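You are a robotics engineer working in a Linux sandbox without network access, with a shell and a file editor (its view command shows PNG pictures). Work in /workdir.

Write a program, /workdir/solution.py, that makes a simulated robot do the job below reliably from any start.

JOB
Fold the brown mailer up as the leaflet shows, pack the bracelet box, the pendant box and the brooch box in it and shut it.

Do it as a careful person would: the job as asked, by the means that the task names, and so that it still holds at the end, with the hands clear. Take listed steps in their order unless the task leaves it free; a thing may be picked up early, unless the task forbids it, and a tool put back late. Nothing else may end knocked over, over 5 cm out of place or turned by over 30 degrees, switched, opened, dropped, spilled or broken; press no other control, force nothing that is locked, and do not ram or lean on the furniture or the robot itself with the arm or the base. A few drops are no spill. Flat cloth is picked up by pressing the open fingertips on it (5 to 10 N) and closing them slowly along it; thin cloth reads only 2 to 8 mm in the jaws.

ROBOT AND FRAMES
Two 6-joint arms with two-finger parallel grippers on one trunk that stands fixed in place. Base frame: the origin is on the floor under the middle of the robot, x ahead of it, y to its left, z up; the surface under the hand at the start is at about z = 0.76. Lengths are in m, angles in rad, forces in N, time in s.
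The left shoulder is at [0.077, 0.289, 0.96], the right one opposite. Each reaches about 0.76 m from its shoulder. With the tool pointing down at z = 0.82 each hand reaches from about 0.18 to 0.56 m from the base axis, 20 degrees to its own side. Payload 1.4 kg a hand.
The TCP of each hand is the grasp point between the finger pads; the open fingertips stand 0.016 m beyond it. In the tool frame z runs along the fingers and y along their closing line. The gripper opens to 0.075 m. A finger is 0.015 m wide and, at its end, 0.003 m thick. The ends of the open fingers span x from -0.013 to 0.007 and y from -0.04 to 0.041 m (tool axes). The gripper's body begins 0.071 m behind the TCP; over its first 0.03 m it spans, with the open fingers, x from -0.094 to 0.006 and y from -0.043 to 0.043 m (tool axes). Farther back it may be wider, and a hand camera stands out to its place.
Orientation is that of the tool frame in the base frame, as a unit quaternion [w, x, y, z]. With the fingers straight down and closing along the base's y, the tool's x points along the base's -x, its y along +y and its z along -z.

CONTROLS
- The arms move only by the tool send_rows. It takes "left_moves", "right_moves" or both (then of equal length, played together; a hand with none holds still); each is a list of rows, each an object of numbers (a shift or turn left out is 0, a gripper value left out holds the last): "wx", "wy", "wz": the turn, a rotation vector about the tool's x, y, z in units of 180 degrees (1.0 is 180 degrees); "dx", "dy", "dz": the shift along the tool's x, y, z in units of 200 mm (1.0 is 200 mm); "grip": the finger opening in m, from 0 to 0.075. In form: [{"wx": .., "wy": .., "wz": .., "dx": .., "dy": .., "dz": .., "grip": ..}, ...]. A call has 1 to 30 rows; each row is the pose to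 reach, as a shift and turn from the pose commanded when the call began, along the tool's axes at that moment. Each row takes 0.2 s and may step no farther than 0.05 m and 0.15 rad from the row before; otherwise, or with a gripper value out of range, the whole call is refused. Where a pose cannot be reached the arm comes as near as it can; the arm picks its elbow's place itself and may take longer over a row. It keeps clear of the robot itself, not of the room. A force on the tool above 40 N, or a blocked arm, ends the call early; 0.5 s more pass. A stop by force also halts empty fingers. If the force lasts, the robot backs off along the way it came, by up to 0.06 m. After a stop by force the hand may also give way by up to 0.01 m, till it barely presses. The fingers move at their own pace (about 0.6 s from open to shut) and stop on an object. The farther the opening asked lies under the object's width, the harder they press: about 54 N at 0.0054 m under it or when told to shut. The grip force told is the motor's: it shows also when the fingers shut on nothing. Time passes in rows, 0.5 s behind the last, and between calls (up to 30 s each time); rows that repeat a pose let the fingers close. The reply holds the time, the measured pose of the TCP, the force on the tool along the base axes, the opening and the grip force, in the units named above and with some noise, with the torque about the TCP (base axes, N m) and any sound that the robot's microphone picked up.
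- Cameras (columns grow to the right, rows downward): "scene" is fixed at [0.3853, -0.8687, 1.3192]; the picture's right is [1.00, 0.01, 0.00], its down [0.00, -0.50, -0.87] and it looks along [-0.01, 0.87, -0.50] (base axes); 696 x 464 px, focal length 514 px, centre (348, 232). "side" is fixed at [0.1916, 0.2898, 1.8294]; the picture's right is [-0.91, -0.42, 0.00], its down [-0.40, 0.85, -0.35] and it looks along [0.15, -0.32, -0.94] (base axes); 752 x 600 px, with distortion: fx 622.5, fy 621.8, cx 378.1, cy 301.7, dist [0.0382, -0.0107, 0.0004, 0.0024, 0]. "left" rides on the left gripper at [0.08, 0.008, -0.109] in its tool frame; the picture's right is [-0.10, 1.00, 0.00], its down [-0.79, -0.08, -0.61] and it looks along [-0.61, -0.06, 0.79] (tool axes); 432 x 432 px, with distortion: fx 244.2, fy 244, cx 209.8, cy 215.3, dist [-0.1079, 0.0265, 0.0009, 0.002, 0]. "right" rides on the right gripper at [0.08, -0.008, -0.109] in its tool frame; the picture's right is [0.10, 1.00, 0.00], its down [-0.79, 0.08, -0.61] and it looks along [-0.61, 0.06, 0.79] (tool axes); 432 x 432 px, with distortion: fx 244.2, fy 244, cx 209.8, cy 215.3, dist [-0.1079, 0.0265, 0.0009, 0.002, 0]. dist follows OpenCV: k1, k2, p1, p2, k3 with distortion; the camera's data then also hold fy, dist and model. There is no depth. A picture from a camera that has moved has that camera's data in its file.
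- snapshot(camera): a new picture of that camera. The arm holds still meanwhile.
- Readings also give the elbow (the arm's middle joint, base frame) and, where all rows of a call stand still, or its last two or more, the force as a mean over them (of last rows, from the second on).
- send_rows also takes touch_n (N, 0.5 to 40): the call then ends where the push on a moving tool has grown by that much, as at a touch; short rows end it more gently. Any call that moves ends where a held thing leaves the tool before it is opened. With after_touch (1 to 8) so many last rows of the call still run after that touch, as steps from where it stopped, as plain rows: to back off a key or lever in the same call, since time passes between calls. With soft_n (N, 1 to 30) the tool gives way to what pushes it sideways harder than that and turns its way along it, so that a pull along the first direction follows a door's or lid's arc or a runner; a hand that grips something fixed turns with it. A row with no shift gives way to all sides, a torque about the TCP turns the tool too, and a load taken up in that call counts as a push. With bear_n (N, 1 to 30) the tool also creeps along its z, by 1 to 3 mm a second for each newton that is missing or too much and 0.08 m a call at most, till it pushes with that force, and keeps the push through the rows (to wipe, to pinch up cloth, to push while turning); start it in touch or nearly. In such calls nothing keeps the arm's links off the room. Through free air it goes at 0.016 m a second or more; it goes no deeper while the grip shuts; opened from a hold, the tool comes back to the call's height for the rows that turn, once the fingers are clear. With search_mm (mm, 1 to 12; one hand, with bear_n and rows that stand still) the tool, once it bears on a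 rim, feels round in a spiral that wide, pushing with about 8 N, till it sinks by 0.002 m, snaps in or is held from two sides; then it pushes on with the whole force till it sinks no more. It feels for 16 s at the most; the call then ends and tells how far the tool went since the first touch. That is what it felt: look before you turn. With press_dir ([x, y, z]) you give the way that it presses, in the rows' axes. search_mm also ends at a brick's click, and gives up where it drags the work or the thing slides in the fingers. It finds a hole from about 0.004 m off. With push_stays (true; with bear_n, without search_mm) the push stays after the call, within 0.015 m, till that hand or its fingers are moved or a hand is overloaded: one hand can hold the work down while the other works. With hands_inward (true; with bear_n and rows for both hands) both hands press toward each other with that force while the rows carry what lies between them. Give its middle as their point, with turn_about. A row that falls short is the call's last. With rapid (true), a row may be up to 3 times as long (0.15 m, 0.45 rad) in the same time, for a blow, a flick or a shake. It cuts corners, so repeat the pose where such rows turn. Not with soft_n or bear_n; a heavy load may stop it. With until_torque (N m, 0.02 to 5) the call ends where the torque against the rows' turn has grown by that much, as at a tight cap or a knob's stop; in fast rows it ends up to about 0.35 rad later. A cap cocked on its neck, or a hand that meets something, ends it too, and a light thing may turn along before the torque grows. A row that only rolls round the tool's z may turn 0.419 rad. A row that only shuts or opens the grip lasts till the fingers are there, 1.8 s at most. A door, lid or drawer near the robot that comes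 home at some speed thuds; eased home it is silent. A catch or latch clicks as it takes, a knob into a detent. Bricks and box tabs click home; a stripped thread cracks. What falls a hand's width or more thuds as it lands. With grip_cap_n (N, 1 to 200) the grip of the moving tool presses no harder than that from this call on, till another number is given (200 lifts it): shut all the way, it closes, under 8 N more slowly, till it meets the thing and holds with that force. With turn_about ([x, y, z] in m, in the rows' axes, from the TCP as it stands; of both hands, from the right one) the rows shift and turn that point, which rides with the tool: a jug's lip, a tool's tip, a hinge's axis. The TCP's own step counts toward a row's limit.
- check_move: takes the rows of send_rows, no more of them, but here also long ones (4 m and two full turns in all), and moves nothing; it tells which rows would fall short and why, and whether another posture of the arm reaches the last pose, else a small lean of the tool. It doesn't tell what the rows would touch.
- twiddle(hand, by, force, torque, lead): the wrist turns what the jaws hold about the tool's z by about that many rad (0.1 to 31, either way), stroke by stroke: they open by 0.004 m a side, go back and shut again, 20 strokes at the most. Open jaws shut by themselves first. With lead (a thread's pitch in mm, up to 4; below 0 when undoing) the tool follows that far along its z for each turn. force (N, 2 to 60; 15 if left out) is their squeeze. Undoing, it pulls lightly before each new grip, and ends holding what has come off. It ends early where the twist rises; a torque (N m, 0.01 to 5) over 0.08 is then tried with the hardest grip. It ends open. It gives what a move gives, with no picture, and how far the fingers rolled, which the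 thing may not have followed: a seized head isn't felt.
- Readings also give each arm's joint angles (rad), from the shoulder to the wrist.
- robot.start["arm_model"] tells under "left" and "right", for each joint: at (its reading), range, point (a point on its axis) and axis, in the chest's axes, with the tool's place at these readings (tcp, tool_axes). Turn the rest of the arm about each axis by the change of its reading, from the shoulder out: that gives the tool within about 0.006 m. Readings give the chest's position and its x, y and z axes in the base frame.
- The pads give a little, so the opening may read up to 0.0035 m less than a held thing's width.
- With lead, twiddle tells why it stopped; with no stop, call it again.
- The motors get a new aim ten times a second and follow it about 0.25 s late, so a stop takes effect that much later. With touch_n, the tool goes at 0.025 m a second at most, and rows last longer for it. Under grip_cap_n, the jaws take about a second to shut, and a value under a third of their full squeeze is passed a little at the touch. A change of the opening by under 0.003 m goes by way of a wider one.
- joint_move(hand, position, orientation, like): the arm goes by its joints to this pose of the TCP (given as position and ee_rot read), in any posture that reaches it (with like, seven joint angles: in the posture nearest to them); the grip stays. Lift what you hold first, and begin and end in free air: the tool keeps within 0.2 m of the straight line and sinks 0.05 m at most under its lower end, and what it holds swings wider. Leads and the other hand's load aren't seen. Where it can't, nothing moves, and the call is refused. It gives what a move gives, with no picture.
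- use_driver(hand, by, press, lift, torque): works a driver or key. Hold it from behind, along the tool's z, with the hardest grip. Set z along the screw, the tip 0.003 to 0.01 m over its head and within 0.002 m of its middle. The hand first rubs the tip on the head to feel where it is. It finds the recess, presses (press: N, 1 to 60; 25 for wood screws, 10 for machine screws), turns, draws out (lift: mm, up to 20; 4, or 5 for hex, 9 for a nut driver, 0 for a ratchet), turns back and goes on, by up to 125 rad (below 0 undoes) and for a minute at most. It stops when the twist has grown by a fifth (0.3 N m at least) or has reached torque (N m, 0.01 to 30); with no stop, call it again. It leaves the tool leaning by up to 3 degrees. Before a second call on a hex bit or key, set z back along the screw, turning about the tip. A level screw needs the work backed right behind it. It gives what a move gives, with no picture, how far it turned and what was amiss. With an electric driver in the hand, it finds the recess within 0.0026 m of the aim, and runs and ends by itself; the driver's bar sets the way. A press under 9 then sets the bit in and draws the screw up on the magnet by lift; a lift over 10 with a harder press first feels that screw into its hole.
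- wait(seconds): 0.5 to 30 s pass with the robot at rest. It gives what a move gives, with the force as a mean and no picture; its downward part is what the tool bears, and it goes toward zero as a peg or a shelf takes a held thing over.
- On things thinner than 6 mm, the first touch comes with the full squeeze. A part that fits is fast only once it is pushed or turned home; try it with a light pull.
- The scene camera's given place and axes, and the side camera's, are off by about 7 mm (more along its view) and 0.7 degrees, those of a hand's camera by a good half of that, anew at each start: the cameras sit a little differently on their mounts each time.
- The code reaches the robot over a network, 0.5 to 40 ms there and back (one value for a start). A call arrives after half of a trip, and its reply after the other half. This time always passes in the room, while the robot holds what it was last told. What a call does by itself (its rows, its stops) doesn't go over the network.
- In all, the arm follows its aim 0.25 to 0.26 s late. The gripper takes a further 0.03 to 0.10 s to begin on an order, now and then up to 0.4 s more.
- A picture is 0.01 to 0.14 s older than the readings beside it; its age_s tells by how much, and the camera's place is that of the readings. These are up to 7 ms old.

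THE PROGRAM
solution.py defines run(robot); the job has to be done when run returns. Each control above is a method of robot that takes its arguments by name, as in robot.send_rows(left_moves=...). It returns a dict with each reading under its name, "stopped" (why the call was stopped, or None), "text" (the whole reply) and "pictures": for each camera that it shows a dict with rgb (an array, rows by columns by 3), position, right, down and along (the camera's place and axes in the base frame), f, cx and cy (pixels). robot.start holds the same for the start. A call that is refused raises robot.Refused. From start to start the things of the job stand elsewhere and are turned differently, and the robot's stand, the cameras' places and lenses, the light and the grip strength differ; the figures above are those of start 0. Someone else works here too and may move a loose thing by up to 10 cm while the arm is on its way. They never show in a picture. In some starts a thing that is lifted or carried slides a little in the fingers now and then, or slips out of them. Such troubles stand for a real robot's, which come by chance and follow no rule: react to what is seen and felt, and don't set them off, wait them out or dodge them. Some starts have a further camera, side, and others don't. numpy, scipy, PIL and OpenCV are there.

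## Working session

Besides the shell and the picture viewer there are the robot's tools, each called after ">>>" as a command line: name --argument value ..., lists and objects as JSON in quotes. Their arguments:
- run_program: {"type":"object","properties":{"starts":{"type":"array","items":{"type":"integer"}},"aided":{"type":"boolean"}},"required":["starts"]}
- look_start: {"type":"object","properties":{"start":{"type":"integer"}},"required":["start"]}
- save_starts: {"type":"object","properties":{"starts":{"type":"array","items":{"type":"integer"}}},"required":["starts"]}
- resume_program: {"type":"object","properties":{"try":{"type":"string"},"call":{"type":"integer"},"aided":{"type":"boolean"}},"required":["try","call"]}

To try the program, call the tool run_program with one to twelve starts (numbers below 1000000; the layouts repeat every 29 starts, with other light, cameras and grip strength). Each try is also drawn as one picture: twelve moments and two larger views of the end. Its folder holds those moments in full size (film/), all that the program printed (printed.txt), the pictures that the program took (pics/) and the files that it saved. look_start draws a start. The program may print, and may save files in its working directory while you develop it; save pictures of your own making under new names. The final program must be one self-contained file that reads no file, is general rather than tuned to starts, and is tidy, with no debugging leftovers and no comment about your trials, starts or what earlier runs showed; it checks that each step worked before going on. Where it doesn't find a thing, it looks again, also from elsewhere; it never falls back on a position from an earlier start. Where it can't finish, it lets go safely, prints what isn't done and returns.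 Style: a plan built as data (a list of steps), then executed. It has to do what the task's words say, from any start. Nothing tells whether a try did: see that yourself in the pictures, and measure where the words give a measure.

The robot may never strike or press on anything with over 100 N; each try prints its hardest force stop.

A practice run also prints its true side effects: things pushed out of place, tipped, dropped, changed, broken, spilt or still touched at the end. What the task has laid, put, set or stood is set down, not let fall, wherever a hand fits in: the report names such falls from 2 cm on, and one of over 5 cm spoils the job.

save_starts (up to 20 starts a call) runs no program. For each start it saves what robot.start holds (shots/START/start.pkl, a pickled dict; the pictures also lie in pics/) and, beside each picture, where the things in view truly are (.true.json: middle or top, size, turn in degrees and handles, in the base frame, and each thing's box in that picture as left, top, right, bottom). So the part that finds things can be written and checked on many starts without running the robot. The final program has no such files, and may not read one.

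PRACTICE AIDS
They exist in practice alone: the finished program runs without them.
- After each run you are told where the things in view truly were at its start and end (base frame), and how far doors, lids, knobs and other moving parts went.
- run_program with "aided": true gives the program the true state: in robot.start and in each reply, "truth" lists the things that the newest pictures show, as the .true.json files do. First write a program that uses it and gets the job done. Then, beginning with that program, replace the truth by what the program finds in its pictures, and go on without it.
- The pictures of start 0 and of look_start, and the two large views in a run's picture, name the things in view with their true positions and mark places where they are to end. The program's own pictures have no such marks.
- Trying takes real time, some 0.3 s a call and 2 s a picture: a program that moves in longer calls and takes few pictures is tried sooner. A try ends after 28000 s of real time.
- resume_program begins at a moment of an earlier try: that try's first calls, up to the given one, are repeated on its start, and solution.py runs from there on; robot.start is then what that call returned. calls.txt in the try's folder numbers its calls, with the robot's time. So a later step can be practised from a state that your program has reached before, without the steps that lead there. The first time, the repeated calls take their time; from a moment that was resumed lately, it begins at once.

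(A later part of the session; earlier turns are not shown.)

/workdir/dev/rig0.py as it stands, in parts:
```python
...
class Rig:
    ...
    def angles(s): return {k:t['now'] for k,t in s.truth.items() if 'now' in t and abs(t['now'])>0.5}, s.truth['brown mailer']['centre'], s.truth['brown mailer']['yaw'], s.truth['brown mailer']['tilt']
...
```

View /workdir/tmp/a.png

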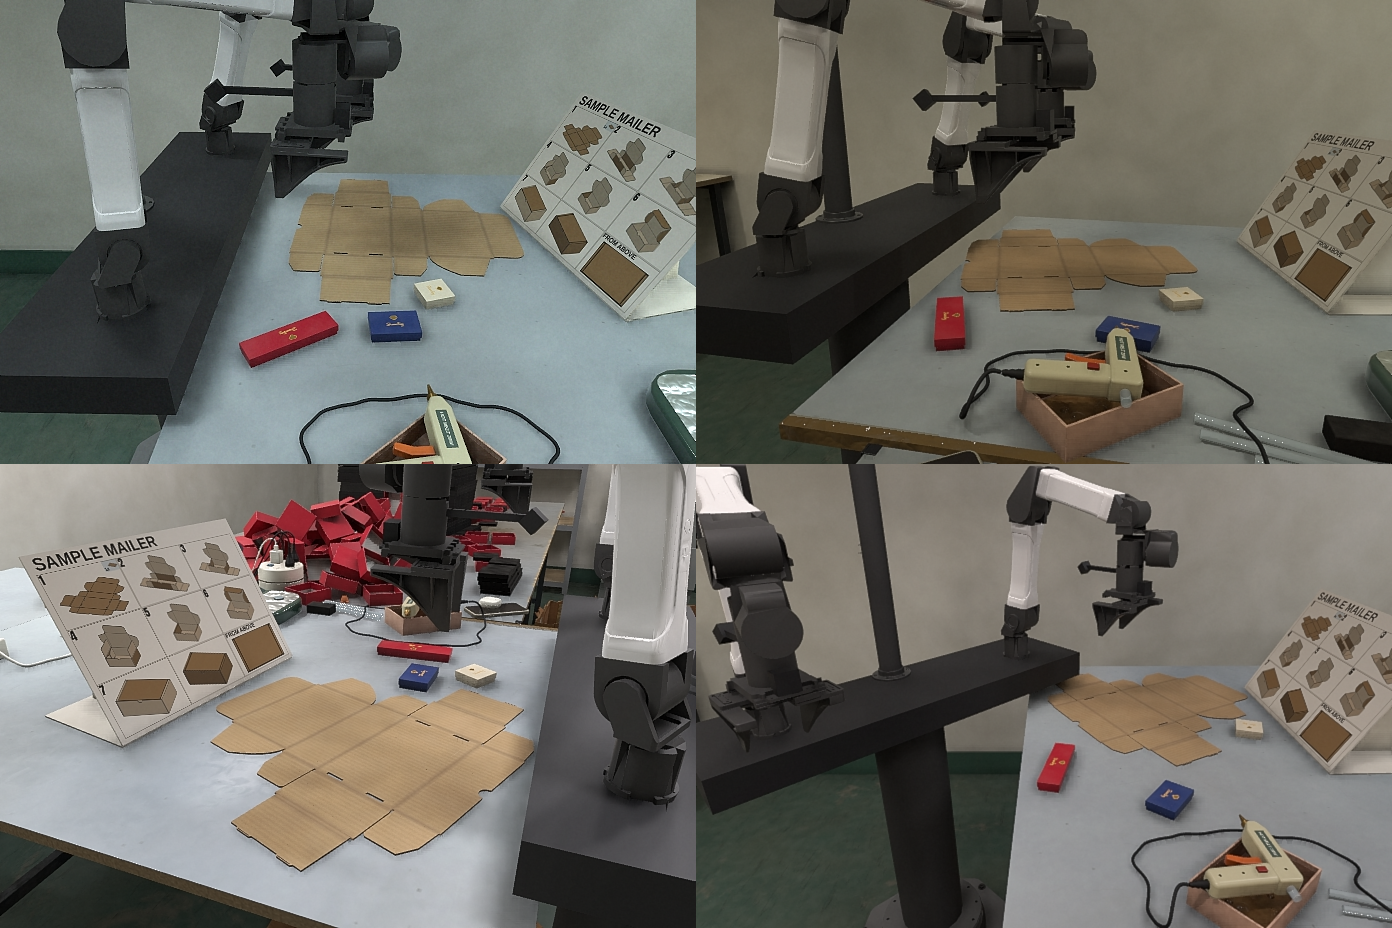

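```bash
mkdir -p /workdir/src; cd /workdir/src; cat > a_geom.py <<'E'
"""Folds the brown mailer, packs the three jewellery boxes in it and shuts it.

Lengths are in mm, forces in N, joint angles in rad and all other angles in degrees.
The mailer's frame has its origin under the middle of its floor, X towards the lid and Y to the left.
"""
import itertools
from dataclasses import dataclass, field, replace

import cv2
import numpy as np
from scipy.optimize import least_squares
from scipy.spatial.transform import Rotation

TABLE = 760.0
SIGN = {"left": 1, "right": -1}
OTHER = {"left": "right", "right": "left"}
EX, EY, EZ = np.eye(3)


class Failed(Exception):
    """A step could not be done."""


# ---------------------------------------------------------------- geometry

def rot(vector):
    vector = np.array(vector, float)
    return Rotation.from_rotvec(vector.reshape(-1, 3)).as_matrix().reshape(vector.shape + (3,))


def turn(axis, degrees):
    return rot(np.radians(degrees)[..., None] * axis)


def rotvec(R):
    return Rotation.from_matrix(R.reshape(-1, 3, 3)).as_rotvec().reshape(R.shape[:-1])


def spin(R, vector):
    return np.einsum("...ab,...b->...a", R[..., :3, :3], vector)


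def pose(R=np.eye(3), p=(0, 0, 0)):
    T = np.zeros(np.broadcast_shapes(np.shape(R)[:-2], np.shape(p)[:-1]) + (4, 4))
    T[..., :3, :3], T[..., :3, 3], T[..., 3, 3] = R, p, 1
    return T


def inv(T):
    R = np.swapaxes(T[..., :3, :3], -1, -2)
    return pose(R, -spin(R, T[..., :3, 3]))


def put(T, points):
    return spin(T, points) + T[..., :3, 3]


def about(axis, point, degrees):
    R = turn(axis, degrees)
    return pose(R, point - spin(R, point))


def nudge(six):
    return pose(rot(six[:3]), six[3:6])


def placed(x, y, heading):
    return pose(turn(EZ, heading), (x, y, TABLE))


def norm(vectors):
    return np.linalg.norm(vectors, axis=-1)


def unit(vectors):
    return vectors / np.maximum(norm(vectors), 1e-9)[..., None]


def box_distance(points, low, high):
    beyond = np.maximum(np.subtract(low, points), np.subtract(points, high))
    return norm(np.maximum(beyond, 0)) + np.minimum(beyond.max(-1), 0)


# ---------------------------------------------------------------- the arms

JOINT_POINTS = np.array([[0, 0, 0], [20, 0, 0], [20, 0, 264], [265, 0, 324], [339, 0, 324], [339, 0, 324.0]])
JOINT_AXES = np.array([EZ, EY, EY, EY, EZ, EX])
JOINT_LOW = np.array([-2.58, -1.535, -1.535, -1.535, -1.535, -2.059])
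JOINT_HIGH = np.array([2.58, 2.059, 1.483, 1.535, 1.535, 2.059])
JOINT_STIFFNESS = np.array([250, 330, 330, 33, 17, 17.0])  # N m / rad
TCP_AT_ZERO = pose([[0, 0, 1], [0, 1, 0], [-1, 0, 0]], (505.3, 0, 280))
LINK_MASSES = [(1, 1.47, (20, 0, 130)), (2, 0.98, (140, 0, 318)), (3, 0.47, (320, 0, 378)),
               (4, 0.40, (375, 0, 328)), (5, 0.70, (420, 0, 324))]
DOWN = np.diag([-1.0, 1, -1])
TIP = np.array([3, 0, 16.0])
WIDE = 75.0

# How a real arm differs from its readings: joint offsets, camera mount, arm mount, sag under load.
TRIM_MEAN = np.r_[0, .012, 0, 0, 0, 0, [0] * 6, 0, -.024, 0, 0, 0, -3, 0, .0008, .0005, .008, .015, 0]
TRIM_SPREAD = np.r_[.01, .012, .01, .05, .03, .05, [.005] * 3, [4] * 3, .004, .01, 0, 15, 5, 4,
                    0, .0003, .0003, .004, .002, 0]

# Balls (x, y, z, radius) that cover one shut finger, the rest of the hand and the arm's links.
FINGER_BALLS = np.array([(3, 1, 13, 3), (2, 1.5, 1, 3.5), (-5, 1.5, 0, 3.5), (2, 2, -14, 4), (-13, 2, -15, 4),
                         (0, 4, -30, 6), (-19, 4, -31, 6), (-2, 7, -45, 8), (-26, 6, -46, 8),
                         (-4, 10, -62, 10), (-36, 9, -62, 10), (-4, 10, -80, 11)])
HAND_BALLS = np.array([(x, y, -84, 13) for x in (-7, -44, -81) for y in (-30, 0, 30)]
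                      + [(-44, 0, z, 34) for z in (-122, -165)]
                      + [(86, 0, -120, 18), (52, 0, -126, 9), (18, 0, -126, 10)], float)
LINK_BALLS = [(3, (339, 0, 390), 38), (3, (300, 0, 355), 38), (3, (265, 0, 324), 40),
              (2, (205, 0, 324), 30), (2, (150, 0, 324), 30), (2, (95, 0, 324), 32), (2, (25, 0, 280), 50)]
BALL_RADII = np.r_[np.repeat(FINGER_BALLS[:, 3], 2), HAND_BALLS[:, 3], [b[2] for b in LINK_BALLS]]
FINGER_ENDS, FINGERS = 10, 2 * len(FINGER_BALLS)


class Arm:
    """One arm: its kinematics, its calibration and what it was last told."""

    def __init__(self, side):
        self.side = side
        self.base = np.array([60, 300 * SIGN[side], 960.0])
        self.trim = TRIM_MEAN.copy()
        self.aim = None
        self.gap = WIDE

    def links(self, q):
        steps = about(JOINT_AXES, JOINT_POINTS, np.degrees(q))
        frames = [pose(p=self.base)]
        for j in range(6):
            frames.append(frames[-1] @ steps[..., j, :, :])
        return np.stack(frames[1:], -3)

    def fk(self, q):
        return self.links(q)[..., 5, :, :] @ TCP_AT_ZERO

    def ik(self, T):
        """Joint angles for a TCP pose; beyond the arm's length the elbow comes out past its limit."""
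        x, y, z = (T[..., :3, i] for i in range(3))
        wrist = T[..., :3, 3] - 166.3 * z - 44 * x - self.base
        swing = np.arctan2(wrist[..., 1], wrist[..., 0])
        c, s = np.cos(swing), np.sin(swing)
        bend = np.arcsin(np.clip(c * z[..., 1] - s * z[..., 0], -1, 1))
        pitch = np.arctan2(-c * z[..., 0] - s * z[..., 1], -z[..., 2]) + np.pi / 2
        out = np.hypot(wrist[..., 0], wrist[..., 1]) - 20 - 74 * np.cos(pitch)
        up = wrist[..., 2] + 74 * np.sin(pitch)
        a, b, d = 264, np.hypot(245, 60), np.hypot(out, up)
        shoulder = np.arctan2(out, up) - np.arccos(np.clip((a * a + d * d - b * b) / (2 * a * d), -1, 1))
        elbow = np.arctan2(245, -60) - np.arccos(np.clip((a * a + b * b - d * d) / (2 * a * b), -1, 1))
        elbow = elbow - 0.1 * np.clip(d - (a + b - 2), 0, 5)
        before = rot(swing[..., None] * EZ) @ rot(pitch[..., None] * EY) @ rot(bend[..., None] * EZ)
        across = spin(np.swapaxes(before, -1, -2), y)
        roll = np.arctan2(across[..., 2], across[..., 1])
        return np.stack([swing, shoulder, elbow, pitch - shoulder - elbow, bend, roll], -1)

    @staticmethod
    def torques(frames, point, force):
        lever = point[..., None, :] - put(frames, JOINT_POINTS)
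        return (np.cross(spin(frames, JOINT_AXES), lever) * np.asarray(force)[..., None, :]).sum(-1) / 1000

    def weight(self, frames):
        return sum(self.torques(frames, put(frames[..., k, :, :], centre), -9.81 * mass * EZ) * (np.arange(6) <= k)
                   for k, mass, centre in LINK_MASSES)

    def mount(self, trim):
        return pose(p=self.base) @ nudge(trim[12:18]) @ pose(p=-self.base)

    def true(self, q, trim=None):
        """Where the unloaded TCP really is at these motor angles."""
        trim = self.trim if trim is None else trim
        return self.mount(trim) @ self.fk(q + trim[:6] + trim[18:] * self.weight(self.links(q)))

    def motor(self, T, force=(0, 0, 0)):
        """Motor angles that bring the real TCP to T while the fingertips push with that force."""
        q = self.ik(inv(self.mount(self.trim)) @ T)
        frames = self.links(q)
        load = self.torques(frames, put(T, TIP), force)
        return q - self.trim[:6] - self.trim[18:] * (self.weight(frames) - load) + load / JOINT_STIFFNESS

    def balls(self, T, gap):
        both = np.tile([1, -1], len(FINGER_BALLS))
        local = np.zeros(np.shape(gap) + (FINGERS + len(HAND_BALLS), 3))
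        local[...] = np.r_[np.repeat(FINGER_BALLS[:, :3], 2, 0), HAND_BALLS[:, :3]]
        local[..., :FINGERS, 1] = (local[..., :FINGERS, 1] + np.asarray(gap)[..., None] / 2) * both
        frames = self.links(self.ik(T))[..., [b[0] for b in LINK_BALLS], :, :]
        return np.concatenate([put(T[..., None, :, :], local), put(frames, [b[1] for b in LINK_BALLS])], -2)


def joint_room(q):
    return np.minimum(q - JOINT_LOW, JOINT_HIGH - q).min(-1)


E
cat > b_card.py <<'E'
# ---------------------------------------------------------------- the mailer

CARD = 2.8


@dataclass
class Panel:
    """A flat piece of the blank; `out` points away from its crease, which lies `crease` from the origin."""
    parent: str
    out: np.ndarray
    crease: float
    outline: np.ndarray

    def __post_init__(self):
        corners = np.array(self.outline, float)
        if cv2.contourArea(corners.astype("f"), oriented=True) < 0:
            corners = corners[::-1]
        self.outline = np.c_[corners, np.full(len(corners), CARD / 2)]
        self.normals = unit(np.cross(np.roll(self.outline, -1, 0) - self.outline, EZ))
        self.offsets = (self.normals * self.outline).sum(1)
        self.axis = np.cross(self.out, EZ)
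        self.pivot = self.out * self.crease + EZ * CARD / 2
        self.length = (self.outline @ self.out).max() - self.crease

    def fold(self, degrees):
        return about(self.axis, self.pivot, degrees)

    def point(self, radius, along):
        """A point of the flat blank, `radius` from the crease and at the coordinate `along` beside it."""
        return self.pivot + self.out * np.asarray(radius, float)[..., None] + np.abs(self.axis) * along

    def outside(self, points):
        return (points @ self.normals.T - self.offsets).max(-1)


def cut_panels():
    def both_sides(half):
        return half + [(x, -y) for x, y in half[::-1]]

    def both_ends(half):
        return half + [(-x, y) for x, y in half[::-1]]

    panels = {
        "floor": Panel(None, EX, 0, both_sides([(-66.5, 108.3), (66.5, 108.3)])),
        "front wall": Panel("floor", -EX, 66.5, both_sides([(-137.3, 105), (-66.5, 105)])),
        "back wall": Panel("floor", EX, 66.5, both_sides([(66.5, 105), (137.2, 105)])),
        "lid": Panel("back wall", EX, 137.2, both_sides([(137.2, 96.5), (267, 96.5)])),
        "tuck flap": Panel("lid", EX, 267, both_sides([(267, 92), (311, 92), (321, 89), (328, 82), (331, 72)])),
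    }
    ear = np.array([(69, 105), (135.8, 105), (133.5, 141), (120, 166.5), (70, 166.5)])
    wing = [(140, 96.5), (146, 116), (158, 133), (175, 147), (196, 158.5), (239, 158.5), (260, 96.5)]
    for side, s in SIGN.items():
        for name, parent, crease, outline in (
                ("front ear", "front wall", 105, ear * (-1, 1)),
                ("back ear", "back wall", 105, ear),
                ("outer wall", "floor", 108.3, both_ends([(67.7, 108.3), (67.7, 179.3)])),
                ("wall top", f"{side} outer wall", 179.3, both_ends([(64, 179.3), (64, 186.1)])),
                ("inner wall", f"{side} wall top", 186.1, both_ends([(64, 186.1), (60.7, 254.5)])),
                ("lid wing", "lid", 96.5, wing)):
            panels[f"{side} {name}"] = Panel(parent, EY * s, crease, np.multiply(outline, (1, s)))
    return panels


PANELS = cut_panels()


def panel_frames(angles):
    """For each panel, the pose that takes points of the flat blank to the folded mailer."""
    frames = {None: np.eye(4)}
    for name, panel in PANELS.items():
        frames[name] = frames[panel.parent] @ panel.fold(angles.get(name, 0.0))
    return frames


def card_distance(points, angles, skip=()):
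    """Distance from points (..., moments, balls, 3) to the card; an angle may differ from moment to moment."""
    nearest = np.inf
    frames = panel_frames(angles)
    for name, panel in PANELS.items():
        if name not in skip:
            back = inv(frames[name])
            local = points @ np.swapaxes(back[..., :3, :3], -1, -2) + back[..., None, :3, 3]
            nearest = np.minimum(nearest, np.hypot(np.maximum(panel.outside(local), 0), local[..., 2] - CARD / 2))
    return nearest - CARD / 2


E
cd ../dev; python3 - <<'E'
from common import *
import collections
P=np.load('poses.npy');A=collections.defaultdict(list)
for s in range(29):
    x,y,th=P[s];th+=.002;R=np.array([[np.cos(th),np.sin(th)],[-np.sin(th),np.cos(th)]])
    for k,t in load(s)[1].items():
        if 'mailer' in k and 'centre' in t: A[k].append(R@(np.array(t['centre'][:2])-[x,y])*1000)
for k,v in A.items(): print(k,len(v),np.mean(v,0).round(1),np.std(v,0).round(2))
print(load(0)[1]['brown mailer front wall'],load(0)[1]['pendant box'])
E
```

```text
brown mailer 29 [0.1 0. ] [0.2  0.29]
brown mailer front wall 29 [-101.8    0. ] [0.26 0.31]
brown mailer left front ear 26 [-100.8  135. ] [0.3  0.29]
brown mailer right front ear 29 [-100.7 -135. ] [0.27 0.32]
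brown mailer left outer wall 27 [ -0. 144.] [0.25 0.3 ]
brown mailer right outer wall 29 [   0. -144.] [0.28 0.25]
brown mailer right inner wall 25 [   0.1 -221.1] [0.27 0.31]
brown mailer back wall 29 [102.2  -0. ] [0.24 0.25]
brown mailer left wall top 24 [ -0.1 182.9] [0.24 0.29]
brown mailer right wall top 28 [   0.  -182.9] [0.26 0.33]
brown mailer left back ear 19 [100.8 135. ] [0.27 0.29]
brown mailer right back ear 24 [ 100.8 -135. ] [0.29 0.24]
brown mailer left inner wall 8 [ -0.1 221.3] [0.39 0.2 ]
brown mailer lid 2 [202.2  -0.1] [0.08 0.24]
brown mailer right lid wing 2 [ 203.6 -123.8] [0.26 0.  ]
{'name': 'brown mailer front wall', 'centre': [0.295, 0.1, 0.761], 'moves': 'turns', 'axis': [0.05, 1.0, 0.0], 'pivot': [0.331, 0.099, 0.761], 'now': 0.0, 'shut_open': [90.0, 0.0], 'box': [110, 54, 299, 129]} {'name': 'pendant box', 'centre': [0.448, -0.231, 0.769], 'size': [0.08, 0.054, 0.019], 'yaw': 4.0, 'tilt': 0, 'foot_top_z': [0.76, 0.779], 'box': [-5, 196, 52, 243]}
```

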